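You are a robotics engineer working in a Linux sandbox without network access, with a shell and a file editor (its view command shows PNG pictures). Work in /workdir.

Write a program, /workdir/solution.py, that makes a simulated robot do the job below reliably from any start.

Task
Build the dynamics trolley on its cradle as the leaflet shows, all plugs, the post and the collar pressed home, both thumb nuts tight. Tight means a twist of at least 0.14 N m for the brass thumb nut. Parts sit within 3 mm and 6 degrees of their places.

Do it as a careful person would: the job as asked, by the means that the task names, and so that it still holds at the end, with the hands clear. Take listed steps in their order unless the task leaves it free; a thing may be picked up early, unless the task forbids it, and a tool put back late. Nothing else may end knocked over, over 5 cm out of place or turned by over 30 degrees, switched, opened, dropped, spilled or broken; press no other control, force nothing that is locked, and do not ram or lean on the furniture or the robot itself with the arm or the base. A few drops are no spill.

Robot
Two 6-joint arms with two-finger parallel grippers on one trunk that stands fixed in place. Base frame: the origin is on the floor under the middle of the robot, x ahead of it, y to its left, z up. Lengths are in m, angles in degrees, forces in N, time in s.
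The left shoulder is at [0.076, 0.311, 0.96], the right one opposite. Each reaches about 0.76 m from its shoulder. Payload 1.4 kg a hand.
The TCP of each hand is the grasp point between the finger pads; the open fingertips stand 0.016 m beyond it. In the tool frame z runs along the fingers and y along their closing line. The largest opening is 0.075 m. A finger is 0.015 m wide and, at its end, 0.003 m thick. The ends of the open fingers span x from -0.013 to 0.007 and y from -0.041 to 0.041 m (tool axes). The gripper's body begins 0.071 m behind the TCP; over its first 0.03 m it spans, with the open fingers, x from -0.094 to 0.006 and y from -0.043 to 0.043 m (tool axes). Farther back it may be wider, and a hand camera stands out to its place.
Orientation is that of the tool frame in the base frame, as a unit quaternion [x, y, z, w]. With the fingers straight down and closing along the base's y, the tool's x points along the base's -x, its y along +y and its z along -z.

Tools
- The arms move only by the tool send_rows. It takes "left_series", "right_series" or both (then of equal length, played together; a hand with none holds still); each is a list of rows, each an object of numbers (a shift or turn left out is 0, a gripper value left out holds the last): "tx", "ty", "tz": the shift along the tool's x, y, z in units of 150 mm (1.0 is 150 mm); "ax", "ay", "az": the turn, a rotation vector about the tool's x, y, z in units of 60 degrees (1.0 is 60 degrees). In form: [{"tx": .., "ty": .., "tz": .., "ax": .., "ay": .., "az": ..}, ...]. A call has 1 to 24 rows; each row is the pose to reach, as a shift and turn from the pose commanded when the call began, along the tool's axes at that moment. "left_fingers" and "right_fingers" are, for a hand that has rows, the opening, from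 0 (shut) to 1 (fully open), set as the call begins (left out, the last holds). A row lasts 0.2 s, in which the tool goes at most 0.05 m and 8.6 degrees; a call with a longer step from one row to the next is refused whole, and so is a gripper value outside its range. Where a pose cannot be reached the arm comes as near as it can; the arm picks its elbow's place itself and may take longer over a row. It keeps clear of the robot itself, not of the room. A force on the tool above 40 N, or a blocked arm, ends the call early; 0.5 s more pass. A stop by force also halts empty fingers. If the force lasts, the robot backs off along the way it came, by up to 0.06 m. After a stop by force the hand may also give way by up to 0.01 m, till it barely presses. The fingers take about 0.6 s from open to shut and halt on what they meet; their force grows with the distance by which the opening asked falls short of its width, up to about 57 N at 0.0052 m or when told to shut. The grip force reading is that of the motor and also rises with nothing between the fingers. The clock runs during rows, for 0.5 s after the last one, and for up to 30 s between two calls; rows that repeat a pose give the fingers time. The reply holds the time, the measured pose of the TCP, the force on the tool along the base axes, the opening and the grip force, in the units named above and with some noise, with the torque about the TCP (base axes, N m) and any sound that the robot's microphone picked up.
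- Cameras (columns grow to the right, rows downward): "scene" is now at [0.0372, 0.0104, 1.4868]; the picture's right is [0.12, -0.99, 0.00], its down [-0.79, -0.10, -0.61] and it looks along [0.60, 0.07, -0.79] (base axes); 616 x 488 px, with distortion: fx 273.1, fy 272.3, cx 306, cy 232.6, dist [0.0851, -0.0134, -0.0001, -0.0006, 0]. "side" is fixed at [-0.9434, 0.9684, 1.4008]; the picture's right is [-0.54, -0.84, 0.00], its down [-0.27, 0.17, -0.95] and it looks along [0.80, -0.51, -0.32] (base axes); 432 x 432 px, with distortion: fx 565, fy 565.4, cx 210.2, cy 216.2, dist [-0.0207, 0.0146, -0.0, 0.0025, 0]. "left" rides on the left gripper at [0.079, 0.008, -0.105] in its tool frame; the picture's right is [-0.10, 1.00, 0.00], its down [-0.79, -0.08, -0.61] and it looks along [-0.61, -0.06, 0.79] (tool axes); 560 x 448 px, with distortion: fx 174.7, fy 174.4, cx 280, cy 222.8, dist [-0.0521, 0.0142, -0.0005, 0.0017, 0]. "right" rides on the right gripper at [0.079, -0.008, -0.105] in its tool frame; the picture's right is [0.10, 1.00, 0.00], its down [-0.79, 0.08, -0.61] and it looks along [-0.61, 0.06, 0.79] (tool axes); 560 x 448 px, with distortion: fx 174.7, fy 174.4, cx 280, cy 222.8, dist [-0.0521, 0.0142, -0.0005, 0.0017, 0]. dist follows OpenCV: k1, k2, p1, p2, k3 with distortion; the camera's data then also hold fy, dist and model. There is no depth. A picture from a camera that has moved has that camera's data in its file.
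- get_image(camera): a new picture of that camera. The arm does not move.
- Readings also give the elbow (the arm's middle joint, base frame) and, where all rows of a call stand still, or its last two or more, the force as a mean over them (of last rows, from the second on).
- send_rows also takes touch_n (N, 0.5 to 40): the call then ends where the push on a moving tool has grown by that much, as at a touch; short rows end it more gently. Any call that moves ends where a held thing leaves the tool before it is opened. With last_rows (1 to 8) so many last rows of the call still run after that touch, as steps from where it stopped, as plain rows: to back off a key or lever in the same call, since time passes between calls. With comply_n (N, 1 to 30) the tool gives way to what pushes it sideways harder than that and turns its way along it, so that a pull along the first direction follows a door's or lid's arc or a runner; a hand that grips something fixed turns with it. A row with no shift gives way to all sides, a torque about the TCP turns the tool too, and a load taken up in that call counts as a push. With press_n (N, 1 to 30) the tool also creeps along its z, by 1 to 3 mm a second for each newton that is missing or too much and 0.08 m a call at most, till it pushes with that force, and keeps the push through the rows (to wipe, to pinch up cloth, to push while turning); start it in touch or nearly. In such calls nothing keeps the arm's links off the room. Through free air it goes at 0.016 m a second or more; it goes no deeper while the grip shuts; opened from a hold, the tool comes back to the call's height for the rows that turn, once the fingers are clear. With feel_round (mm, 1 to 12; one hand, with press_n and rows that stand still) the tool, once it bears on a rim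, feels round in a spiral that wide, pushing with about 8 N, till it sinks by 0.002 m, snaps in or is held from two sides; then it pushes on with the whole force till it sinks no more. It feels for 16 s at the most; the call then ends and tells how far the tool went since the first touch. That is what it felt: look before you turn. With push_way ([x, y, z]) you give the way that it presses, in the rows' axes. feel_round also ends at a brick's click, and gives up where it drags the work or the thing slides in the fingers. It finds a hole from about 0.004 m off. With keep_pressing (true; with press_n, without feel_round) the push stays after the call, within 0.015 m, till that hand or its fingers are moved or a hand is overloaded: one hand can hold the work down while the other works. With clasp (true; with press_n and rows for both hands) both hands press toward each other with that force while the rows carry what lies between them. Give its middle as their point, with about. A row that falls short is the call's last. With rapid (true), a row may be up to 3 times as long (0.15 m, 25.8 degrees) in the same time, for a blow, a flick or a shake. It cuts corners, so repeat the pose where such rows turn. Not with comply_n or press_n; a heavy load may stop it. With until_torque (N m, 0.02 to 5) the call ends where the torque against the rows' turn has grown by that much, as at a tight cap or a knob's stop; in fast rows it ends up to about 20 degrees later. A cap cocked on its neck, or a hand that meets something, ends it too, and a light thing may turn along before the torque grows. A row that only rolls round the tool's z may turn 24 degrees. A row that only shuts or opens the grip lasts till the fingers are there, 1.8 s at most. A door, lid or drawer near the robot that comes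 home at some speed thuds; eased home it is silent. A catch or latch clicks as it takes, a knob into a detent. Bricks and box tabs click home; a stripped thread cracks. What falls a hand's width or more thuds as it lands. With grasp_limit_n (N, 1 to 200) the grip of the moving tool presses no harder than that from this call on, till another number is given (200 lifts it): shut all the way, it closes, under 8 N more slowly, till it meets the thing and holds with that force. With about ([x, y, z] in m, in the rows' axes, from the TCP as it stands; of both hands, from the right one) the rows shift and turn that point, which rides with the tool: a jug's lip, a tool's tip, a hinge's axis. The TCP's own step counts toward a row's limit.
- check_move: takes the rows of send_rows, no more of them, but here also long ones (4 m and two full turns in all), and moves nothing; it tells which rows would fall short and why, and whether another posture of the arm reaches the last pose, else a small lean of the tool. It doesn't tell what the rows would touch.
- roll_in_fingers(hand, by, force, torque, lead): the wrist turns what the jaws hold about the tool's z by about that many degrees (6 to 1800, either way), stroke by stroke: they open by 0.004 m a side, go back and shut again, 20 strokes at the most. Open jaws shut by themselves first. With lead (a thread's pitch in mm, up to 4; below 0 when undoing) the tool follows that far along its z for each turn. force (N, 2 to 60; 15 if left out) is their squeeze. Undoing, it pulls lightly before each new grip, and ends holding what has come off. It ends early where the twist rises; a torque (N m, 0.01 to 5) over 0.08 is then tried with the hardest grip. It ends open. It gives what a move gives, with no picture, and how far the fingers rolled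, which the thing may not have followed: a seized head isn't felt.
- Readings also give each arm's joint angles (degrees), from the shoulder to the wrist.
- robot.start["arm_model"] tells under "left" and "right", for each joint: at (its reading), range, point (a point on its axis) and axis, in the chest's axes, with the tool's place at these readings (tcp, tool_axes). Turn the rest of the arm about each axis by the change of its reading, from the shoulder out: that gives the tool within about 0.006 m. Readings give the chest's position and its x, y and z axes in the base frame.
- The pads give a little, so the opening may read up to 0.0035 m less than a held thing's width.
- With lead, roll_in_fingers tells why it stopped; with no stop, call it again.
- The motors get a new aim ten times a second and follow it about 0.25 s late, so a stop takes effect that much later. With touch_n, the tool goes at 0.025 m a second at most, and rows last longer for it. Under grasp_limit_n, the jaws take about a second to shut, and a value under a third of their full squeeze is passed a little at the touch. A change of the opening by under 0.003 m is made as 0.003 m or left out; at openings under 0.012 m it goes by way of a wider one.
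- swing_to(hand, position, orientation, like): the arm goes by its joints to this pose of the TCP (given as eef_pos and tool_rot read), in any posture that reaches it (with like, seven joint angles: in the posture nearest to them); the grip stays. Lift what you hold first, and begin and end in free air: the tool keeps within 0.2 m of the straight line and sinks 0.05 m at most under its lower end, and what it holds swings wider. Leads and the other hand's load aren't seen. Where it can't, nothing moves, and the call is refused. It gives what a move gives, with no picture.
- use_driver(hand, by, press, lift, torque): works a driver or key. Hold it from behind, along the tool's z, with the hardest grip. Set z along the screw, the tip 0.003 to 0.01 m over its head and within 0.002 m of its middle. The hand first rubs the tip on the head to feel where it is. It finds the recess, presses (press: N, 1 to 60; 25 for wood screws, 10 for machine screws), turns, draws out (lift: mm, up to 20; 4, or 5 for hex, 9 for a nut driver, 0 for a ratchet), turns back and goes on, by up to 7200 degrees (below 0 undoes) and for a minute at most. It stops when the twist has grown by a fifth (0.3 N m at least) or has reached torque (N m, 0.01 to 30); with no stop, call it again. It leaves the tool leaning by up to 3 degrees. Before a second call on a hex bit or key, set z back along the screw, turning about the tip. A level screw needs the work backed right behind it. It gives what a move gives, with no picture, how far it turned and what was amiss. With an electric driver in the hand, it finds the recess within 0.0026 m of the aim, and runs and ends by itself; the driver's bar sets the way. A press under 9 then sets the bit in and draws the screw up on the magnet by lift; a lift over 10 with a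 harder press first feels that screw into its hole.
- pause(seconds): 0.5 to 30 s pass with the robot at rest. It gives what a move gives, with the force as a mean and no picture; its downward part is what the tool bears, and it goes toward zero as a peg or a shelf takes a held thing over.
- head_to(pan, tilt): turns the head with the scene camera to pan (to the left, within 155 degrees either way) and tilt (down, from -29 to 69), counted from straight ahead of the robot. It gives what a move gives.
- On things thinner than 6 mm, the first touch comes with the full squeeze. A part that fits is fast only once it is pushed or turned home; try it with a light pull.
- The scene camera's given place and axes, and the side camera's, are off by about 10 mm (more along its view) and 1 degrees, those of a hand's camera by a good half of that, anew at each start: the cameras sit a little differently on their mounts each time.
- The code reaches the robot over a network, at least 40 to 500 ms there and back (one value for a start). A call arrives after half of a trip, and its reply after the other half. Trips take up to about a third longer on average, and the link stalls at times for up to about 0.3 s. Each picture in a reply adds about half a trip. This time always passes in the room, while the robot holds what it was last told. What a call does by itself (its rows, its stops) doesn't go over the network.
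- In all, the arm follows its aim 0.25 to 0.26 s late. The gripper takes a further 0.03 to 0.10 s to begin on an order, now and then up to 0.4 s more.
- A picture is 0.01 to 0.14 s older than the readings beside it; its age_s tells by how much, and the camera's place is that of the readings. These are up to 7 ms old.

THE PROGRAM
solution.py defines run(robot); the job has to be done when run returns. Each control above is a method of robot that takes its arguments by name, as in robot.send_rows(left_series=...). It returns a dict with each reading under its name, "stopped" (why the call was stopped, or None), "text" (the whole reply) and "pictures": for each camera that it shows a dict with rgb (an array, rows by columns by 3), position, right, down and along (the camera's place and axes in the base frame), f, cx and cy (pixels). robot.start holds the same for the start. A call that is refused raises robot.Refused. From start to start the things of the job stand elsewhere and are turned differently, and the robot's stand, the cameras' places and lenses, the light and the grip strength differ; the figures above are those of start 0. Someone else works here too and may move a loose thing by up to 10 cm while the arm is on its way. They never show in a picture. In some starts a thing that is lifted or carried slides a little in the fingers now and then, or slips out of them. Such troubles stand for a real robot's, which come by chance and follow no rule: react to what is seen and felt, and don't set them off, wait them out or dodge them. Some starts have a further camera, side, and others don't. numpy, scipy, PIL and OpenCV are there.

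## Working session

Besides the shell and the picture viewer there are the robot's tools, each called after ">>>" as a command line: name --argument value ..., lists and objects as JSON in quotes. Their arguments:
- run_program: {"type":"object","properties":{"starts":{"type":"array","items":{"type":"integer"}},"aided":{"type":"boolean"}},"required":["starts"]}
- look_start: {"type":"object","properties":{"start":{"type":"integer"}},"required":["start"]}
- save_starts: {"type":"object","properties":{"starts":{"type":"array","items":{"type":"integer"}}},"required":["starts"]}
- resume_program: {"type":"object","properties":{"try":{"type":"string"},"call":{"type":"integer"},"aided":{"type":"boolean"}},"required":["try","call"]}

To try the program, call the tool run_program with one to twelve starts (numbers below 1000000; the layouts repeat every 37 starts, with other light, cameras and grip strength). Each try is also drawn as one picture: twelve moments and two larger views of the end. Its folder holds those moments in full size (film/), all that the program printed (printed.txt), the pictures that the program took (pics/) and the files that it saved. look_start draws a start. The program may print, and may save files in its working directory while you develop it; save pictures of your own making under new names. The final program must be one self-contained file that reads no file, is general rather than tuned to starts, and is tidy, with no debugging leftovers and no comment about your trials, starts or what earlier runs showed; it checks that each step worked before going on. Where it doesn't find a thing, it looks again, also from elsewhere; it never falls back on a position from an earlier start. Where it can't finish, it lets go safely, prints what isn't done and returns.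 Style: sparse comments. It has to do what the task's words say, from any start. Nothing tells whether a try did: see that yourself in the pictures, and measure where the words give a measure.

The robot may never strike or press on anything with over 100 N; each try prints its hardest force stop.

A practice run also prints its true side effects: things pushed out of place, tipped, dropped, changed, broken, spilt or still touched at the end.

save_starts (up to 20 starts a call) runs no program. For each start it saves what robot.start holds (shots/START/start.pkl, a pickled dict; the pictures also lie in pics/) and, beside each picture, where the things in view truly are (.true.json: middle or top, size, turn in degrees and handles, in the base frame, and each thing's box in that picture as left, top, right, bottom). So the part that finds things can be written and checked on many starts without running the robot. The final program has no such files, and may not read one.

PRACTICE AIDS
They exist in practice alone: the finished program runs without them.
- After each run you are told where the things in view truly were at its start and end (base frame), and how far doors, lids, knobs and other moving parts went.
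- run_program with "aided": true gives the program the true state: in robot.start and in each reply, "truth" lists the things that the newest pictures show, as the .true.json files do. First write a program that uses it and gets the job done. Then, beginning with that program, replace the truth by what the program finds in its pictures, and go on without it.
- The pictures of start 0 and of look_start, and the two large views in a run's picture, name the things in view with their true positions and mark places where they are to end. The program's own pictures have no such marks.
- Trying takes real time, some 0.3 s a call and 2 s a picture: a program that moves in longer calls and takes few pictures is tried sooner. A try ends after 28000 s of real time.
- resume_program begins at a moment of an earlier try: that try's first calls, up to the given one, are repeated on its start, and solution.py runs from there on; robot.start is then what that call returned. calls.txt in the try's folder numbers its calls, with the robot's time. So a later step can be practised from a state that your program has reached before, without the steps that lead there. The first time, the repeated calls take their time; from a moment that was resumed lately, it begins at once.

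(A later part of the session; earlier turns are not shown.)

```bash
cd /workdir; cat src/g_cell.py src/f_hand.py
```

```text
class Trouble(Exception):
    """A step did not work as meant."""


FAULTS = Trouble, ArithmeticError, ValueError, cv2.error


class Cell:
    """The robot and what it knows of the table: looking, clearances and moves."""

    def __init__(self, robot):
        self.robot, self.belief = robot, Belief()
        self.hands = [Hand(self.belief, name, robot.start) for name in HANDS]
        top, others = room_shapes(520, 0)
        self.table = Body(self.belief, 'table', top, None, at(z=TABLE), spread((0, 0, 1.5), 0))
        self.room = Body(self.belief, 'room', others, None, np.eye(4), np.zeros(6))
        self.head = Body(self.belief, 'scene', None, None, np.eye(4), np.zeros(6))
        self.things, self.current = [], None

    def other(self, hand):
        return self.hands[hand is self.hands[0]]

    def bodies(self):
        return self.hands + self.things + [self.table, self.room]

    def take_picture(self, hand):
        name = hand.name if hand else 'scene'
        picture = Picture(self.robot.get_image(camera=name)['pictures'][name])
        if hand:
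            hand.moved_to(hand.chain.solve(picture.stated @ inv(hand.mount)))
            hand.picture = picture
        return picture

    def look(self, hand, *wanted):
        """Takes a picture with a hand's camera; returns how well each wanted body shows in it."""
        picture = self.take_picture(hand)
        if not hand.held and hand.opening > 20:
            self.belief.fit(picture, hand.camera, self.bodies(), [hand])
        return self.belief.see(picture, hand.camera, self.bodies(), wanted)

    def gaps(self, tools, points, limit, ignore=(), only=None):
        """For each tool pose, the least distance of points in its frame to the things around."""
        world = apply(tools, points)
        best = np.full(world.shape[:-2], float(limit))
        low, high = world.reshape(-1, 3).min(0), world.reshape(-1, 3).max(0)
        for body in self.things + [self.table, self.room] if only is None else only:
            if body not in ignore and body.parent not in self.hands:
                T = body.pose
                corners = apply(T, body.shape.corners)
                if (corners.min(0) - limit < high).all() and (corners.max(0) + limit > low).all():
                    best = np.minimum(best, body.shape.distance(apply(inv(T), world), limit).min(-1))
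        return best

    def load_points(self, hand):
        points = hand_points(hand.name, hand.opening)
        return np.vstack([points, apply(hand.held.local, hand.held.shape.skin(5))]) if hand.held else points

    def arms_gap(self, hand, q, other_q, limit, links_only=False):
        """The least distance between the two arms, with what they hold."""
        other = self.other(hand)
        mine, theirs = hand.spheres(q), other.spheres(other_q)
        T, U = hand.pose_at(q), other.pose_at(other_q)
        best = min(limit, norm(mine[:, None] - theirs).min() - 84)
        for arm, tool, balls in ((hand, T, theirs), (other, U, mine)):
            best = min(best, arm.shape.distance(apply(inv(tool), balls), limit + 42).min() - 42)
        if not links_only and norm(T[:3, 3] - U[:3, 3]) < 480:
            points = apply(inv(U) @ T, self.load_points(hand))
            best = min(best, other.shape.distance(points, limit).min())
            if other.held:
                best = min(best, other.held.shape.distance(apply(inv(other.held.local), points), limit).min())
        return best

    def clearance(self, hand, path, limit):
        links = self.room.shape.distance(np.array([hand.spheres(q)[4:] for q in path]), limit + 50).min(1) - 50
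        return np.minimum(links, self.gaps(np.array([hand.pose_at(q) for q in path]), self.load_points(hand), limit))

    def is_free(self, hand, path, margin):
        """Whether a path keeps a margin to everything, or draws clear of what is closer at its ends."""
        other = self.other(hand).q
        tips = np.array([apply(hand.pose_at(q), [(0, 0, 30), (90, 0, -110), (-90, 0, -80)]) for q in path])
        run = np.r_[0, np.cumsum(norm(np.diff(tips, axis=0)).max(1) + 1e-6)]

        def keeps(gap, limit, spacing):
            along = np.linspace(0, run[-1], int(run[-1] / spacing) + 2)
            gaps = gap(np.array([np.interp(along, run, joint) for joint in path.T]).T, limit)
            ends = np.minimum(gaps[0] + 0.25 * np.maximum(along - 25, 0), gaps[-1] + 0.25 * np.maximum(along[::-1] - 25, 0))
            return (gaps >= np.minimum(ends, limit) - 1.5).all()

        return (hand.chain.room(path, EASE).min() > min(hand.chain.room(path[0], EASE), 0) - 0.5
                and all(keeps(functools.partial(self.clearance, hand), margin, spacing) for spacing in (40, 9))
                and keeps(lambda qs, limit: np.array([self.arms_gap(hand, q, other, limit) for q in qs]), margin + 10, 22))

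    def call(self, control, **arguments):
        try:
            reply = control(**arguments)
        except self.robot.Refused as refusal:
            raise Trouble(f'a move was refused: {refusal}') from None
        if self.current and 'snap' in (reply.get('heard') or ''):
            self.current.snapped = True
        for hand in self.hands:
            hand.read(reply)
        return reply

    def send(self, hand, aims, opening=None, **options):
        """Plays joint aims as rows."""
        if not np.isfinite(aims).all():
            raise Trouble(f'the {hand.name} arm cannot reach')
        scale = np.repeat([150, np.pi / 3], 3)
        if opening is not None:
            hand.asked = float(np.clip(opening, 0, 75))
            options[hand.name + '_fingers'] = hand.asked / 75
        rows, last = [], hand.aim
        low, high = hand.chain.bounds(21)
        for aim in np.clip(aims, low + 0.005, high - 0.005):
            d = unstep(inv(hand.chain.pose(last)) @ hand.chain.pose(aim))
            count = int(max(norm(d[:3]) / 42, np.degrees(norm(d[3:])) / 7.8)) + 1
            rows += list(np.linspace(last, aim, count + 1)[1:])
            last = aim
        for first in range(0, len(rows), 24):
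            back, part = inv(hand.chain.pose(hand.aim)), rows[first:first + 24]
            series = [dict(zip(('tx', 'ty', 'tz', 'ax', 'ay', 'az'), (unstep(back @ hand.chain.pose(q)) / scale).tolist()))
                      for q in part]
            reply = self.call(self.robot.send_rows, **{hand.name + '_series': series}, **options)
            hand.aim = part[-1]
            if reply['stopped']:
                for each in self.hands:
                    each.aim, each.synced = each.q, False
                hand.emptied = 'left the tool' in reply['stopped']
                raise Trouble(f'the {hand.name} arm stopped: {reply["stopped"]}')
            if 'out of reach' in reply['text']:
                hand.synced = False
                raise Trouble(f'the {hand.name} arm fell short')
        return reply

    def relax(self, hand, opening=None, **options):
        """Takes the load off the joints where they stand, and works the fingers."""
        self.send(hand, [hand.q + hand.bias] * 2, opening, **options)

    def follow(self, hand, path, rest=1, free=True, **options):
        """Draws the joints along a path; in free air their friction is learnt from where they end."""
        before, last = hand.q, path[-2] if len(path) > 1 else hand.q
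        if np.abs(path[-1] - last).max() > np.radians(2):
            path = path[:-1] + [last + (path[-1] - last) * share for share in (0.5, 0.75, 0.9, 1)]
        aims = hand.lead(path)
        self.send(hand, aims + aims[-1:] * rest, **options)
        goal = hand.pose_at(path[-1])
        if free and hand.synced and (norm(goal[:3, 3] - hand.pose[:3, 3]) > 20 or angle(goal, hand.pose) > 5):
            hand.synced = False
            raise Trouble(f'the {hand.name} arm is held up')
        pull = (hand.aim - hand.bias - path[-1]) / hand.friction(path[-1])
        moved = (np.abs(pull) > 0.99) & (np.abs(hand.q - before) > np.radians(0.1))
        miss = np.clip(path[-1] - hand.q, -0.008, 0.008) * moved * (free and hand.q[2] > np.radians(48))
        hand.drag = np.clip(hand.drag + 0.15 * miss * pull, 0.001, 0.02)
        hand.trim = hand.trim + 0.12 * miss

    def slide(self, hand, T, pace=12.0, **options):
        """Moves the tool in a straight line, as far as the arm allows."""
        start = hand.pose
        count = int(max(norm(T[:3, 3] - start[:3, 3]), 3 * angle(start, T)) / pace) + 1
        self.follow(hand, [hand.nearest(blend(start, T, (k + 1) / count)) for k in range(count)], **options)

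    def route(self, hand, goal, detours=27, margin=22):
        """A free path of the joints to the goal, or None."""
        def raised(q, height):
            for lift in (height, height / 2, 0):
                T = at(z=lift) @ hand.pose_at(q)
                if lift == 0 or hand.room(T) > 0:
                    return hand.joints(T)

        def backed(q):
            T = hand.pose_at(q) @ at(z=-70)
            return hand.joints(T) if hand.room(T) > 0 else q

        tops = [[raised(hand.q, h), raised(goal, h)] for h in (60, 140)] + [[backed(hand.q), backed(goal)]]
        ways = [[]] + tops + [[a, hand.home, b] for a, b in tops]
        ways += [[tops[k % 3][0], (hand.q + goal + hand.home) / 3 + self.belief.random.normal(0, 0.3, 6), tops[k // 3 % 3][1]]
                 for k in range(detours)]
        for way in ways:
            path = [hand.q]
            for q in way + [goal]:
                A, B = hand.pose_at(path[-1]), hand.pose_at(q)
                size = max(norm(A[:3, 3] - B[:3, 3]) / 28, angle(A, B) / 6, np.degrees(np.abs(q - path[-1]).max()) / 6)
                path += list(np.linspace(path[-1], q, int(size) + 2)[1:])
            if self.is_free(hand, np.array(path), margin):
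                return path[1:]
        return None

    def travel(self, hand, goal, opening=None, shoo=True):
        """Goes to a pose or to joint angles through free air; shoo sends the other arm out of the way if need be."""
        if goal.ndim == 2:
            pose, goal = goal, hand.nearest(goal)
            if norm((hand.pose_at(goal) - pose)[:3, 3]) > 15:
                raise Trouble(f'the {hand.name} arm cannot reach')
        other = self.other(hand)
        path = self.route(hand, goal) if not shoo or self.arms_gap(hand, goal, other.q, 22) >= 22 else None
        if path is None and shoo and np.abs(other.q - other.home).max() > 0.1:
            away = self.route(other, other.home) or self.route(other, other.home, margin=9)
            if away:
                self.follow(other, away)
            path = self.route(hand, goal)
        path = path or self.route(hand, goal, margin=9)
        if path is None:
            raise Trouble(f'the {hand.name} arm has no free way')
        self.follow(hand, path, opening=opening)
        if not hand.synced and min(self.clearance(hand, [hand.q], 25)[0], self.arms_gap(hand, hand.q, other.q, 25)) >= 20:
            self.swing(hand, goal)

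    def swing(self, hand, q):
        """An absolute move, after which the commanded pose is known again."""
        T = hand.chain.pose(q)
        self.call(self.robot.swing_to, hand=hand.name, position=(T[:3, 3] / 1000).tolist(),
                  orientation=Rotation.from_matrix(T[:3, :3]).as_quat().tolist(), like=np.insert(np.degrees(q), 2, 0).tolist())
        hand.aim, hand.synced = q, True

    def settle(self, hand, T, point, slack, tries=7):
        """Creeps to the pose till a point that rides with the tool is within slack; returns the miss in slacks.

        Its miss is counted after the shoulder alone has brought it to the right height."""
        local = apply(inv(T), point)
        for left in range(tries, -1, -1):
            now = hand.pose
            J = hand.jacobian(apply(now, local))
            weights = np.eye(6)
            weights[:2, 2] = -J[:2, 1] / J[2, 1]
            weights /= slack[:, None]
            miss = weights @ np.r_[point - apply(now, local), rotvec(T[:3, :3] @ now[:3, :3].T)]
            size = max(norm(miss[:2]), np.abs(miss[2:]).max())
            if size < 1 or not left:
                return size
            # Each joint that moves may stick or jump, so as few as possible do.
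            options = []
            for use in itertools.product((False, True), repeat=6):
                A = weights @ J * use
                change = np.linalg.solve(A.T @ A + np.eye(6) * 300, A.T @ miss)
                if any(use) and hand.chain.room(hand.q + change, EASE) > min(hand.chain.room(hand.q, EASE), 1) - 0.1:
                    scatter = np.hypot(hand.SCATTER, 0.25 * change)
                    options.append((((miss - A @ change) ** 2).sum() + ((A * scatter) ** 2).sum(), change))
            if not options:
                return size
            self.jog(hand, min(options, key=lambda option: option[0])[1])

    def jog(self, hand, change):
        """Moves joints by a little. Small steps are made as short pulses, which do not overshoot."""
        way, size, before = np.sign(change), np.abs(change), hand.q
        rest = hand.q + hand.bias
        pulsed = (size < np.radians(0.45)) & (np.arange(6) > 0)
        first = rest + way * (hand.friction(hand.q) + np.where(pulsed, hand.stiction + 1.6 * size, size))
        then = np.where(pulsed, rest + change, first)
        self.send(hand, [np.where(way != 0, aim, hand.aim) for aim in (first, then)])
        short = np.clip(size - (hand.q - before) * way, -0.004, 0.004) * np.abs(way)
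        hand.stiction = np.clip(hand.stiction + 0.8 * short * pulsed, -0.003, 0.012)
        hand.drag = np.clip(hand.drag + 0.4 * short * ~pulsed * (short < 0.7 * size), 0.001, 0.02)

    def push_aim(self, hand, force, point):
        load = hand.jacobian(point)[:3].T @ force / hand.STIFFNESS
        return hand.q + hand.bias + load + np.sign(load) * np.minimum(np.abs(load), hand.friction(hand.q))

    def push(self, hand, force, point):
        """Leans on what the hand touches, with a force at a point."""
        goal = self.push_aim(hand, force, point)
        count = int(np.degrees(np.abs(goal - hand.aim).max()) / 4) + 1
        self.send(hand, list(np.linspace(hand.aim, goal, count + 1)[1:]) + [goal])
EASE = 12


class Hand:
    """One arm. Its joints trail their aim by their friction, and they and its base truly stand off their readings."""

    STIFFNESS = np.array([66, 66, 66, 9.5, 9.5, 9.5]) * 1000
    DRIFT = np.radians([0.17, 0.17, 0.2, 0.4, 0.35, 0.3])
    SCATTER = np.radians([0.07, 0.08, 0.09, 0.07, 0.06, 0.06])

    def __init__(self, belief, name, start):
        self.belief, self.name, self.side = belief, name, 1 if name == 'left' else -1
        self.chain = Chain(start['arm_model'][name], np.array(start['chest position']))
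        self.parent, self.local = None, np.zeros(15)
        self.slot = belief.enrol(self, np.r_[np.radians([0.6, 0.8, 0.8, 3.5, 3.5, 3.5]), self.DRIFT, 3.5, 3.5, 3.5])
        # The readings are about right at the fingertips in a middle posture, whatever the joints' errors.
        middle = at(380, 300 * self.side, 830) @ turn(EY, 180)
        self.shifts = np.c_[-self.chain.jacobian(self.chain.solve(middle), middle[:3, 3])[:3], np.zeros((3, 6)), np.eye(3)]
        self.q = np.radians(start[name + '_joint angles'])[self.chain.used]
        self.read(start)
        self.picture = Picture(start['pictures'][name])
        self.mount = inv(self.chain.pose(self.q)) @ self.picture.stated
        self.camera = Body(belief, name, None, self, self.mount, spread((3.5, 3.5, 7), 0.5))
        self.aim, self.synced, self.asked = self.q, False, self.opening
        self.drag, self.trim = np.radians([0.22, 0.22, 0.17, 0.4, 0.55, 0.6]), np.radians([-0.08, -0.17, -0.1, 0, 0, 0])
        self.stiction = np.radians([0, 0.35, 0.25, 0.15, 0.1, 0.2])
        self.held, self.width, self.emptied, self._cache = None, 0, False, (None, None)
        self.home = self.chain.solve(at(290, 450 * self.side, 980) @ turn(EY, 180))

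    @property
    def error(self):
        return self.local[:6] + self.local[6:12]

    @property
    def base(self):
        return at(*self.shifts @ self.local)

    @property
    def pose(self):
        key = np.r_[self.q, self.local]
        if not np.array_equal(key, self._cache[0]):
            self._cache = key, self.pose_at(self.q)
        return self._cache[1]

    @property
    def bias(self):
        """How far off the aim has to lie for the joints to bear no load but what the hand carries."""
        if not self.held or self.held.parent is not self:
            return self.trim
        return self.trim + self.held.kind.weight * self.jacobian(self.held.middle)[2] / self.STIFFNESS

    @property
    def shape(self):
        return hand_shape(self.name, round(self.opening * 4) / 4)

    def loosen(self):
        """Allows for the bending of a loaded arm."""
        own = self.slot.start + np.arange(6, 12)
        self.belief.cover[own, own] += (2.5 * self.DRIFT) ** 2

    def nudge(self, change):
        self.local = self.local + change

    def twists(self):
        out = np.zeros((6, len(self.belief.cover)))
        out[:, self.slot] = np.c_[np.tile(self.jacobian(np.zeros(3)), 2), np.zeros((6, 3))] + np.eye(6, 3) @ self.shifts
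        return out

    def jacobian(self, point):
        return self.chain.jacobian(self.q + self.error, point - self.base[:3, 3])

    def joints(self, T):
        return self.chain.solve(inv(self.base) @ T) - self.error

    def pose_at(self, q):
        return self.base @ self.chain.pose(q + self.error)

    def room(self, T, ease=0):
        return self.chain.room(self.joints(T), ease)

    def nearest(self, T):
        """Joint angles for a pose, or for the nearest one within reach."""
        if self.room(T, EASE) >= 1.5:
            return self.joints(T)

        def miss(q):
            return unstep(inv(T) @ self.pose_at(q)) * np.repeat([1, 120], 3)

        low, high = self.chain.bounds(EASE)
        return least_squares(miss, np.clip(self.q, low + 0.03, high - 0.03), bounds=(low + 0.026, high - 0.026)).x

    def read(self, reply):
        """Takes a reply's readings; the tool's pose and the elbow refine the rounded joint angles."""
        def value(key):
            return np.array(reply[f'{self.name}_{key}'])

        q = np.radians(value('joint angles'))[self.chain.used]
        T, points, axes = self.chain.frames(q)
        J = self.chain.jacobian(q, T[:3, 3])
        elbow = np.cross(axes, points[2] - points).T * (np.arange(6) < 2)
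        gap = np.r_[np.zeros(6), (value('eef_pos') * 1000 - T[:3, 3]) / 0.08, (value('elbow') * 1000 - points[2]) / 0.15,
                    rotvec(Rotation.from_quat(value('tool_rot')).as_matrix() @ T[:3, :3].T) / 9e-4]
        A = np.vstack([np.eye(6) / 6e-4, J[:3] / 0.08, elbow / 0.15, J[3:] / 9e-4])
        self.moved_to(q + np.linalg.lstsq(A, gap, rcond=None)[0])
        self.opening, self.force, self.torque = float(value('opening')) * 1000, value('ft_force'), value('ft_torque')

    def moved_to(self, q):
        """Part of the arm's error changes with its posture, and is forgotten as it moves."""
        keep = np.exp(-np.degrees(np.abs(q - self.q).max()) / 25)
        own, cover = self.slot.start + np.arange(6, 12), self.belief.cover
        cover[own] *= keep
        cover[:, own] *= keep
        cover[own, own] += (1 - keep ** 2) * self.DRIFT ** 2
        self.q, self.local = q, self.local * np.repeat([1, keep, 1], (6, 6, 3))

    def friction(self, q):
        """How far each joint trails its aim; that grows with the weight it bears."""
        T, points, axes = self.chain.frames(q)
        middles = np.array([points[1:3].mean(0), points[2:4].mean(0), points[4], apply(T, (-30, 0, -100))])
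        torques = (np.cross(middles - points[:, None], EZ) * axes[:, None]).sum(2)
        borne = np.arange(4) >= np.array([0, 0, 1, 2, 3, 3])[:, None]
        return self.drag + 0.11 * np.abs(torques * borne @ (9.8, 11.8, 7.8, 8.8)) / self.STIFFNESS

    def lead(self, path):
        """Aims that draw the joints along a path against their friction."""
        aims, last = [], self.q
        pull = np.clip((self.aim - self.bias - self.q) / self.friction(self.q), -1, 1)
        for q in path:
            pull = np.clip(pull + (q - last) / np.radians(0.08), -1, 1)
            aims.append(q + self.bias + pull * self.friction(q))
            last = q
        return aims

    def spheres(self, q):
        """Middles of balls of radius 42 that cover the arm's links."""
        points = apply(self.base, self.chain.frames(q + self.error)[1])
        return np.vstack([points[0]] + [np.linspace(points[j], points[j + 1], n) for j, n in ((1, 7), (2, 7), (3, 3))])
```

```bash
cd /workdir; cat src/h_find.py src/e_belief.py
```

```text
class Finder(Cell):
    """Finds the cradle, the boards and the parts."""

    HEAD_POSES = ((0, 52), (20, 48), (-20, 48), (0, 62))

    def __init__(self, robot):
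        super().__init__(robot)
        self.kinds, self.parts, self.boards = make_kinds(), [], []
        self.cradle = self.add('cradle', cradle_shape(), self.table, np.eye(4))
        self.chassis = self.add('chassis', chassis_shape(), self.cradle, np.eye(4), (0.6, 0.6, 0.2), (0.1, 0.1, 0.5))
        for extras, places in BOARDS:
            board = self.add('board', Shape(BOARD, *extras), self.table, np.eye(4))
            self.boards.append(board)
            for name, place in places:
                kind = self.kinds[name]
                part = self.add(name, kind.shape, board, place, (0.6, 0.6, 0.3), (0.4, 0.4, 0.5))
                part.kind, part.seated, part.snapped, part.turned = kind, False, False, 0
                self.parts.append(part)

    def add(self, name, shape, parent, local, shift=0, degrees=0):
        body = Body(self.belief, name, shape, parent, local, np.zeros(6))
        body.loosen(spread(shift, degrees))
        body.found = True
        self.things.append(body)
        return body

    def family(self, body):
        return [body] + [member for child in self.things if child.parent is body for member in self.family(child)]

    def park(self):
        for hand in self.hands:
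            if np.abs(hand.q - hand.home).max() > 0.1:
                self.travel(hand, hand.home)

    def overview(self, pan, tilt):
        self.call(self.robot.head_to, pan=pan, tilt=tilt)
        picture = self.take_picture(None)
        self.head.put(None, picture.stated, np.zeros(6))
        self.head.loosen(spread((8, 8, 15), 1.0), picture.stated)
        return picture

    def top_view(self, picture, camera, height):
        """Points in a level plane over the table, and their tones as under a neutral light."""
        grid = np.stack(np.meshgrid(np.arange(170, 900, 3.0), np.arange(-800, 800, 3.0), TABLE + height, indexing='ij'), -1)[:, :, 0]
        local = apply(inv(camera.pose), grid)
        uv = picture.project(local)
        tones, seen = lookup(picture.tones(0.7), uv), picture.inside(uv) & (local[..., 2] > 0)
        middle = seen & (np.abs(grid[..., 0] - 520) < 220) & (np.abs(grid[..., 1]) < 650)
        tones = tones - np.median(tones[middle], 0) + tone(1.07 * np.array(GREY))
        return grid, np.where(seen[..., None], tones, 9)

    @staticmethod
    def spots(grid, likeness, size, count):
        """The middles of the best patches of about that size."""
        score = cv2.GaussianBlur(likeness.astype(np.float32), (0, 0), size / 10)
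        for _ in range(count):
            k = np.unravel_index(score.argmax(), score.shape)
            if score[k] > 0.08:
                yield grid[k]
            score[norm(grid - grid[k]) < size] = 0

    def guess(self, picture, camera, body, poses, reach, blur):
        """Tries the body at each pose with level shifts within reach; returns the best scores and shifted poses."""
        bodies, scores, shifted = self.bodies(), np.zeros(len(poses)), list(poses)
        wanted = [bodies.index(b) for b in self.family(body)]
        for n, pose in enumerate(poses):
            body.local = inv(body.parent.pose) @ pose
            outline = Outline(picture, camera.pose, [(b.shape, b.pose) for b in bodies], wanted, 2.0)
            if len(outline.uv) >= 10:
                pick = self.belief.random.permutation(len(outline.uv))[:160]
                slope = outline.slope[pick, :, :2]
                line = np.linspace(-reach, reach, min(int(reach * np.median(norm(slope)) / blur) * 2 + 3, 31))
                shifts = np.array(list(itertools.product(line, line)))
                uv = outline.uv[pick] + np.einsum('nij,kj->kni', slope, shifts)
                score = (outline.match(uv, blur, 1.2 * blur + 0.5, pick) - 0.15).sum(1) / np.sqrt(len(pick))
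                scores[n], shifted[n] = score.max(), at(*shifts[score.argmax()]) @ pose
        body.local = inv(body.parent.pose) @ shifted[scores.argmax()]
        return scores, shifted

    def viewpoints(self, hand, point, distance, aside=-0.3):
        """Tool poses from which the hand's camera sees the point clear of the fingers, the sight lines, and their lengths."""
        heading = np.degrees(np.arctan2(*(point - hand.chain.points[0])[1::-1]))
        yaws = np.array([at(*point) @ turn(EZ, heading + a) for a in range(-100, 101, 20)])
        pitches = np.array([turn(EY, 180 - a) for a in range(-15, 106, 15)])
        rolls = np.array([turn(EZ, a) for a in range(-120, 121, 30)])
        backs = np.array([at(*-hand.mount[:3, 3] - k * distance * unit(np.array([aside, 0, 1]))) for k in (1, 1.2, 1.45, 1.75, 2.1)])
        tools = (yaws[:, None, None, None] @ pitches[:, None, None] @ rolls[:, None] @ backs).reshape(-1, 4, 4)
        tools = tools[hand.room(tools) > 8]
        if len(tools):
            tools = tools[self.gaps(tools, hand_points(hand.name, hand.opening, False), 25) >= 25]
        sights = point - (tools @ hand.mount)[:, :3, 3]
        return tools, unit(sights), norm(sights)

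    def view(self, hand, point, distance, choice=0):
        """Takes the camera to a viewpoint; each choice looks from another side."""
        tools, sights, lengths = self.viewpoints(hand, point, distance)
        costs = 50 * (lengths / distance + sights[:, 2]) + 0.15 * np.degrees(np.abs(hand.joints(tools) - hand.home)[:, 3:]).sum(1)
        for _ in range(choice if len(tools) else 0):
            costs += 100 * (sights @ sights[costs.argmin()] > 0.83)
        for T in tools[np.argsort(costs)]:
            if self.clearance(hand, [hand.joints(T)], 20)[0] >= 20:
                self.travel(hand, T)
                return True
        return False

    def nearest_hands(self, point):
        return sorted(self.hands, key=lambda hand: norm(hand.chain.points[0] - point))

    def on_table(self):
        return [b for root in [self.cradle] + self.boards + self.parts if root.parent is self.table and root.found for b in self.family(root)]

    def surroundings(self, part):
        root = part
        while root.parent in self.things:
            root = root.parent
        if root is part and part.parent not in self.hands:
            return [b for b in self.on_table() if b is not part and norm(b.pose[:3, 3] - part.pose[:3, 3]) < 300]
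        return [b for b in self.family(root) if b is not part]

    def showing(self, part, eyes):
        """How well a part's edges match the last pictures of some hands."""
        bodies, total, count = self.bodies(), 0, 0
        for eye in eyes:
            outline = Outline(eye.picture, eye.camera.pose, [(b.shape, b.pose) for b in bodies], [bodies.index(part)])
            if len(outline.uv):
                share = min(len(outline.uv), 60)
                total, count = total + share * outline.match().mean(), count + share
        return total / (count + 5)

    def locate(self, part, eyes, guesses, frame=None, trust=1):
        """Fits a part to those pictures from one guess after another, till it shows well.

        A guess is a place and its doubt; trust is put in the first one."""
        before, best = self.belief.save(), (-np.inf, None, None)
        for n, (local, doubt) in enumerate(guesses):
            for order in itertools.permutations(eyes) if n else [eyes]:
                self.belief.restore(before)
                part.local = local
                part.loosen(doubt, frame)
                for eye in order:
                    self.belief.fit(eye.picture, eye.camera, self.bodies(), [part])
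                score, jump = self.showing(part, eyes), norm((part.local - local)[:3] @ np.r_[part.shape.centre, 1])
                merit = score - 0.01 * jump - 0.03 * max(jump - 9, 0)
                merit -= 0.16 * trust / len(eyes) + 0.15 * (n > 2) if n else 0.01 * jump
                if merit > best[0]:
                    best = merit, score, self.belief.save()
            if best[0] > (0.63 if n < 2 else 0.2) and (n or trust):
                break
        self.belief.restore(best[2])
        return best[1]

    def find_fixtures(self):
        fixtures = [(self.cradle, BLUE, 45, 150)] + [(board, WOOD, 22, 260) for board in self.boards]
        for pan, tilt in self.HEAD_POSES:
            picture = self.overview(pan, tilt)
            for body, *_ in fixtures:
                body.local = at(z=-2000)
            for body, colour, height, size in fixtures:
                grid, tones = self.top_view(picture, self.head, height)
                spots = self.spots(grid, likeness(tones, colour), size, 3)
                poses = [at(x, y, TABLE) @ turn(EZ, yaw) for x, y, _ in spots for yaw in range(-138, -40, 6)]
                self.guess(picture, self.head, body, poses, 36, 1.6)
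                body.put(self.table, body.local, spread((25, 25, 0.2), (0.05, 0.05, 4)))
            scores = self.belief.see(picture, self.head, self.bodies(), self.on_table())
            if all(scores.get(body, 0) > 0.45 for body, *_ in fixtures):
                self.table.shape, self.room.shape = room_shapes(*self.cradle.pose[:2, 3])
                return scores
        raise Trouble('the cradle and the boards were not found')

    def survey(self):
        for hand in self.hands:
            self.swing(hand, hand.q)
        for hand in self.hands:
            self.travel(hand, hand.home)
        seen = self.find_fixtures()
        for hand, board in zip(self.hands, sorted(self.boards, key=lambda b: -b.pose[1, 3])):
            for fixture in (board, self.cradle):
                for choice in range(3):
                    self.view(hand, fixture.middle, 270, choice)
                    scores = self.look(hand, *self.family(fixture))
                    if scores.get(fixture, 0) > 0.45:
                        seen.update((body, max(score, seen.get(body, 0))) for body, score in scores.items())
                        break
                else:
                    raise Trouble(f'the {hand.name} camera does not show the {fixture.name}')
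            self.travel(hand, hand.home)
        for part in self.parts:
            if seen.get(part, 0) < 0.25:
                self.lose(part)
        return seen

    def lose(self, part, near=None):
        """Takes a part out of the known scene; near is where to look for it first."""
        if part.found:
            part.near = part.pose[:3, 3] if near is None else near
        part.put(self.table, at(z=-2000), np.zeros(6))
        part.found = False

    def strange(self, picture, camera, colour):
        """Where on the table a small patch of a colour shows that nothing known explains."""
        grid, tones = self.top_view(picture, camera, 18)
        eye = camera.pose[:3, 3]
        colours = cast(eye, unit(grid - eye).reshape(-1, 3), [(b.shape, b.pose) for b in self.bodies()])[2].reshape(grid.shape)
        known = tone(cv2.GaussianBlur(np.abs(colours).astype(np.float32), (0, 0), 1))
        way = tone(np.array(colour)) - known
        share = np.clip(((tones - known) * way).sum(-1) / ((way ** 2).sum(-1) + 0.03), 0, 1.3)
        like = np.minimum(share, 1) * np.exp(-0.5 * (norm(tones - known - share[..., None] * way) / 0.2) ** 2)
        over_table = self.table.shape.distance(apply(inv(self.table.pose), grid), 30) < 19
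        like = (like * (colours[..., 0] >= 0) * over_table).astype(np.float32)
        return grid, np.maximum(like - cv2.medianBlur((like * 255).astype(np.uint8), 25) / 255, 0)

    def inspect(self, part, spot):
        """Looks at a spot from two sides to see if and how the part lies there."""
        hand = self.nearest_hands(spot)[0]
        heights = spot[2] + 60 - np.arange(0, 80.0)
        column = np.c_[np.tile(spot[:2], (80, 1)), heights][:, None]
        floor = heights[np.argmax(self.gaps(np.eye(4), column, 1, only=[self.table, self.cradle] + self.boards) < 0.5)]
        poses = [at(*spot[:2], floor) @ turn(EZ, yaw) @ rest for rest in resting_poses(part.kind) for yaw in range(0, 360, 10)]
        total = 0
        for choice in range(2):
            self.lose(part)
            if not self.view(hand, np.r_[spot[:2], floor + 10], 170, choice):
                return False
            self.look(hand, *self.on_table())
            scores, poses = self.guess(hand.picture, hand.camera, part, poses, 5 if choice else 22, 1.0 if choice else 1.6)
            order = np.argsort(-(total + scores))[:40]
            total, poses = (total + scores)[order], [poses[k] for k in order]
        part.put(self.table, inv(self.table.pose) @ poses[0], spread((2, 2, 0.6), (1.5, 1.5, 5)))
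        part.found = self.belief.see(hand.picture, hand.camera, self.bodies(), [part]).get(part, 0) > 0.45
        if not part.found:
            self.lose(part)
        return part.found

    def search(self, part):
        self.lose(part)
        tried = []
        for pan, tilt in self.HEAD_POSES:
            self.park()
            picture = self.overview(pan, tilt)
            self.belief.see(picture, self.head, self.bodies(), self.on_table())
            grid, like = self.strange(picture, self.head, part.kind.colour)
            like *= 0.5 + 0.5 * np.exp(-(norm((grid - part.near)[..., :2]) / 200) ** 4)
            for spot in self.spots(grid, like, 30, 3):
                if all(norm(spot - other) > 15 for other in tried):
                    tried.append(spot)
                    if self.inspect(part, spot):
                        return self.nearest_hands(spot)[0]
        raise Trouble(f'the {part.name} was not found')

    def refind(self, part):
        """Looks from two sides whether a part is about where it should be, and searches for it if not; returns the hand that looked."""
        if part.found:
            part.loosen(spread((3, 3, 2), 5))
            point = part.middle
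            hand, scores = self.nearest_hands(point)[0], []
            for choice in range(2):
                if self.view(hand, point, 170, choice):
                    scores.append(self.look(hand, *self.surroundings(part), part).get(part, 0))
            if scores and max(scores) > part.kind.shows + 0.2 and np.mean(scores) > part.kind.shows + 0.08:
                return hand
        return self.search(part)


def resting_poses(kind):
    """The ways in which a part can lie on a level surface, with its middle over the origin."""
    hard = [s for s in kind.shape.solids if s.hard]
    middle = np.average([s.corners.mean(0) for s in hard], 0, [s.hull.volume for s in hard])
    planes = Solid(np.vstack([s.corners for s in hard]), None).planes
    heights = -(planes[:, :3] @ middle + planes[:, 3])
    poses, downs = [], []
    for k in np.argsort(heights):
        down = planes[k, :3]
        stable = (planes[:, :3] @ (middle + heights[k] * down) + planes[:, 3]).max() < 0.01
        if stable and all((kind.same[:, :3, :3] @ other @ down).max() < 0.97 for other in downs):
            downs.append(down)
            T = np.eye(4)
            side = unit(np.cross(down, (0.36, 0.48, 0.8)))
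            T[:3, :3] = side, np.cross(side, down), -down
            poses.append(at(z=heights[k]) @ T @ at(*-middle))
    return poses
def spread(shift, degrees):
    """Standard deviations of a pose, from a number or three for its shift and for its turn."""
    return np.r_[np.ones(3) * shift, np.ones(3) * np.radians(degrees)]


class Belief:
    """One Kalman filter over all poses and over the errors of the arms and cameras."""

    def __init__(self):
        self.cover = np.zeros((0, 0))
        self.owners = []
        self.random = np.random.default_rng(0)

    def enrol(self, owner, sigma):
        n = len(self.cover)
        self.cover = np.pad(self.cover, (0, len(sigma)))
        self.cover[n:, n:] = np.diag(np.square(sigma))
        self.owners.append(owner)
        return slice(n, n + len(sigma))

    def nudge(self, change):
        for owner in self.owners:
            owner.nudge(change[owner.slot])

    def save(self):
        return self.cover.copy(), [(owner.parent, owner.local.copy()) for owner in self.owners]

    def restore(self, saved):
        self.cover = saved[0].copy()
        for owner, (parent, local) in zip(self.owners, saved[1]):
            owner.parent, owner.local = parent, local.copy()

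    def between(self, body, other):
        """How the body's pose relative to the other follows the filter's state, in the body's frame."""
        return twist_map(inv(body.pose)) @ (body.twists() - other.twists())

    def doubt(self, body, other):
        A = self.between(body, other)
        return A @ self.cover @ A.T

    def learn(self, A, gap, sigma):
        gain = np.linalg.solve(A @ self.cover @ A.T + np.diag(np.square(sigma)), A @ self.cover).T
        self.nudge(gain @ gap)
        self.cover -= gain @ A @ self.cover
        self.cover = (self.cover + self.cover.T) / 2

    def search(self, picture, camera, bodies, group, anchor):
        """Tries many poses of the group within its doubt; returns the best as a step in the anchor's frame."""
        scene = [(b.shape, b.pose) for b in bodies]
        wanted = [bodies.index(b) for b in group]
        frame, view, doubt = anchor.pose, camera.pose, self.doubt(anchor, camera)
        best, cloud, prior = np.eye(4), 1.7 * doubt, np.linalg.pinv(doubt, 1e-12)
        for blur, count in ((2.5, 3000), (1.6, 1500), (1.0, 900), (0.7, 500)):
            move = frame @ best @ inv(frame)
            for k in wanted:
                scene[k] = bodies[k].shape, move @ bodies[k].pose
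            outline = Outline(picture, view, scene, wanted, 2.0, 1.6)
            if len(outline.uv) < 10:
                break
            pick = self.random.permutation(len(outline.uv))[:200]
            steps = self.random.multivariate_normal(np.zeros(6), cloud, count, check_valid='ignore')
            steps[0] = 0
            shifts = np.einsum('nij,kj->kni', outline.motion()[pick] @ twist_map(frame @ best), steps)
            if blur > 1 and np.median(norm(shifts)) < 1.2 * blur:
                continue
            total = steps + unstep(best)
            score = outline.match(outline.uv[pick] + shifts, blur, 1.2 * blur + 0.7, pick).mean(1)
            top = np.argsort(0.002 * ((total @ prior) * total).sum(1) - score)[:25]
            best, cloud = best @ step(steps[top[0]]), np.cov(steps[top].T) + 0.02 * cloud
        return unstep(best)

    def fit(self, picture, camera, bodies, group):
        """Matches a group that moves as one to the picture; returns how well each body shows."""
        saved, anchor, n = self.save(), group[0], len(self.cover)
        wanted = [bodies.index(b) for b in group]

        def trace():
            return Outline(picture, camera.pose, [(b.shape, b.pose) for b in bodies], wanted)

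        outline, total = trace(), np.zeros(n)
        if len(outline.uv) < 10:
            return {}
        A = self.between(anchor, camera)
        motion = outline.motion() @ twist_map(anchor.pose) @ A
        if np.median(((motion @ self.cover) * motion).sum((1, 2))) > 1.0:
            found = self.search(picture, camera, bodies, group, anchor)
            total = self.cover @ A.T @ np.linalg.solve(A @ self.cover @ A.T + 1e-12 * np.eye(6), found)
            self.nudge(total)
            outline = trace()
        for reach in (3, 2, 2):
            if len(outline.uv) < 10:
                self.restore(saved)
                return {}
            offset, weight = outline.measure(outline.uv, reach)
            across = np.einsum('ni,nij->nj', outline.normal, outline.motion())
            members = [(outline.body == k, bodies[k].twists() - camera.twists()) for k in wanted if k in outline.body]
            change = np.zeros(n)
            for _ in range(4):
                H, g = np.zeros((n, n)), np.zeros(n)
                for own, twists in members:
                    J, r = across[own], offset[own]
                    w = weight[own] / (1 + ((r - J @ (twists @ change)) / (reach / 3)) ** 2)
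                    w /= 0.3 ** 2 * (1 + w.sum() / 60)
                    # Blur may swell or shrink a whole outline, so its size says little.
                    swell = J.T @ w / (w.sum() + 0.25 ** -2)
                    H += twists.T @ (J.T @ (J * w[:, None]) - np.outer(swell, J.T @ w)) @ twists
                    g += twists.T @ (J.T @ (w * r) - swell * (w @ r))
                after = np.linalg.solve(np.eye(n) + self.cover @ H, self.cover)
                change = after @ (g + H @ total) - total
            self.nudge(change)
            total += change
            outline = trace()
            if norm(change @ np.swapaxes(motion, 1, 2)).max() < 0.4:
                break
        match = outline.match() if len(outline.uv) else np.zeros(0)
        if len(match) < 10 or match.mean() < 0.22:
            self.restore(saved)
            return {b: 0.0 for b in group}
        self.cover = (after + after.T) / 2
        return {bodies[k]: match[outline.body == k].mean() for k in wanted if (outline.body == k).sum() >= 8}

    def see(self, picture, camera, bodies, wanted):
        """Learns from one picture, group by group, the large and well known things first."""
        todo, scores = list(wanted), {}
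        while todo:
            anchor = todo[0]
            slack = [np.diag(self.doubt(b, anchor)) @ np.repeat([1, b.shape.radius ** 2], 3) for b in todo]
            group = [b for b, s in zip(todo, slack) if s < 2.0 ** 2]
            scores.update(self.fit(picture, camera, bodies, group))
            todo = [b for b in todo if b not in group]
        return scores


class Body:
    """A rigid thing, placed relative to its parent."""

    def __init__(self, belief, name, shape, parent, local, sigma):
        self.belief, self.name, self.shape, self.parent, self.local = belief, name, shape, parent, local.copy()
        self.slot = belief.enrol(self, sigma)

    @property
    def pose(self):
        return self.local if self.parent is None else self.parent.pose @ self.local

    @property
    def middle(self):
        return apply(self.pose, self.shape.centre) if self.shape else self.pose[:3, 3]

    def nudge(self, change):
        self.local = self.local @ step(change)

    def twists(self):
        out = np.zeros((6, len(self.belief.cover))) if self.parent is None else self.parent.twists()
        out[:, self.slot] = twist_map(self.pose)
        return out

    def attach(self, parent):
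        """Gives the body a new parent and leaves it where it is."""
        F = np.eye(len(self.belief.cover))
        F[self.slot] = self.belief.between(self, parent)
        self.belief.cover = F @ self.belief.cover @ F.T
        self.parent, self.local = parent, inv(parent.pose) @ self.pose

    def loosen(self, sigma, frame=None):
        """Adds doubt, given about the body's middle along the axes of a frame (the world's if None)."""
        axes = at(*self.middle)
        if frame is not None:
            axes[:3, :3] = frame[:3, :3]
        G = twist_map(inv(self.pose) @ axes) * sigma
        self.belief.cover[self.slot, self.slot] += G @ G.T

    def put(self, parent, local, sigma):
        """Forgets what was known and starts again from this place."""
        self.parent, self.local = parent, local.copy()
        self.belief.cover[self.slot] = self.belief.cover[:, self.slot] = 0
        self.loosen(sigma)
```

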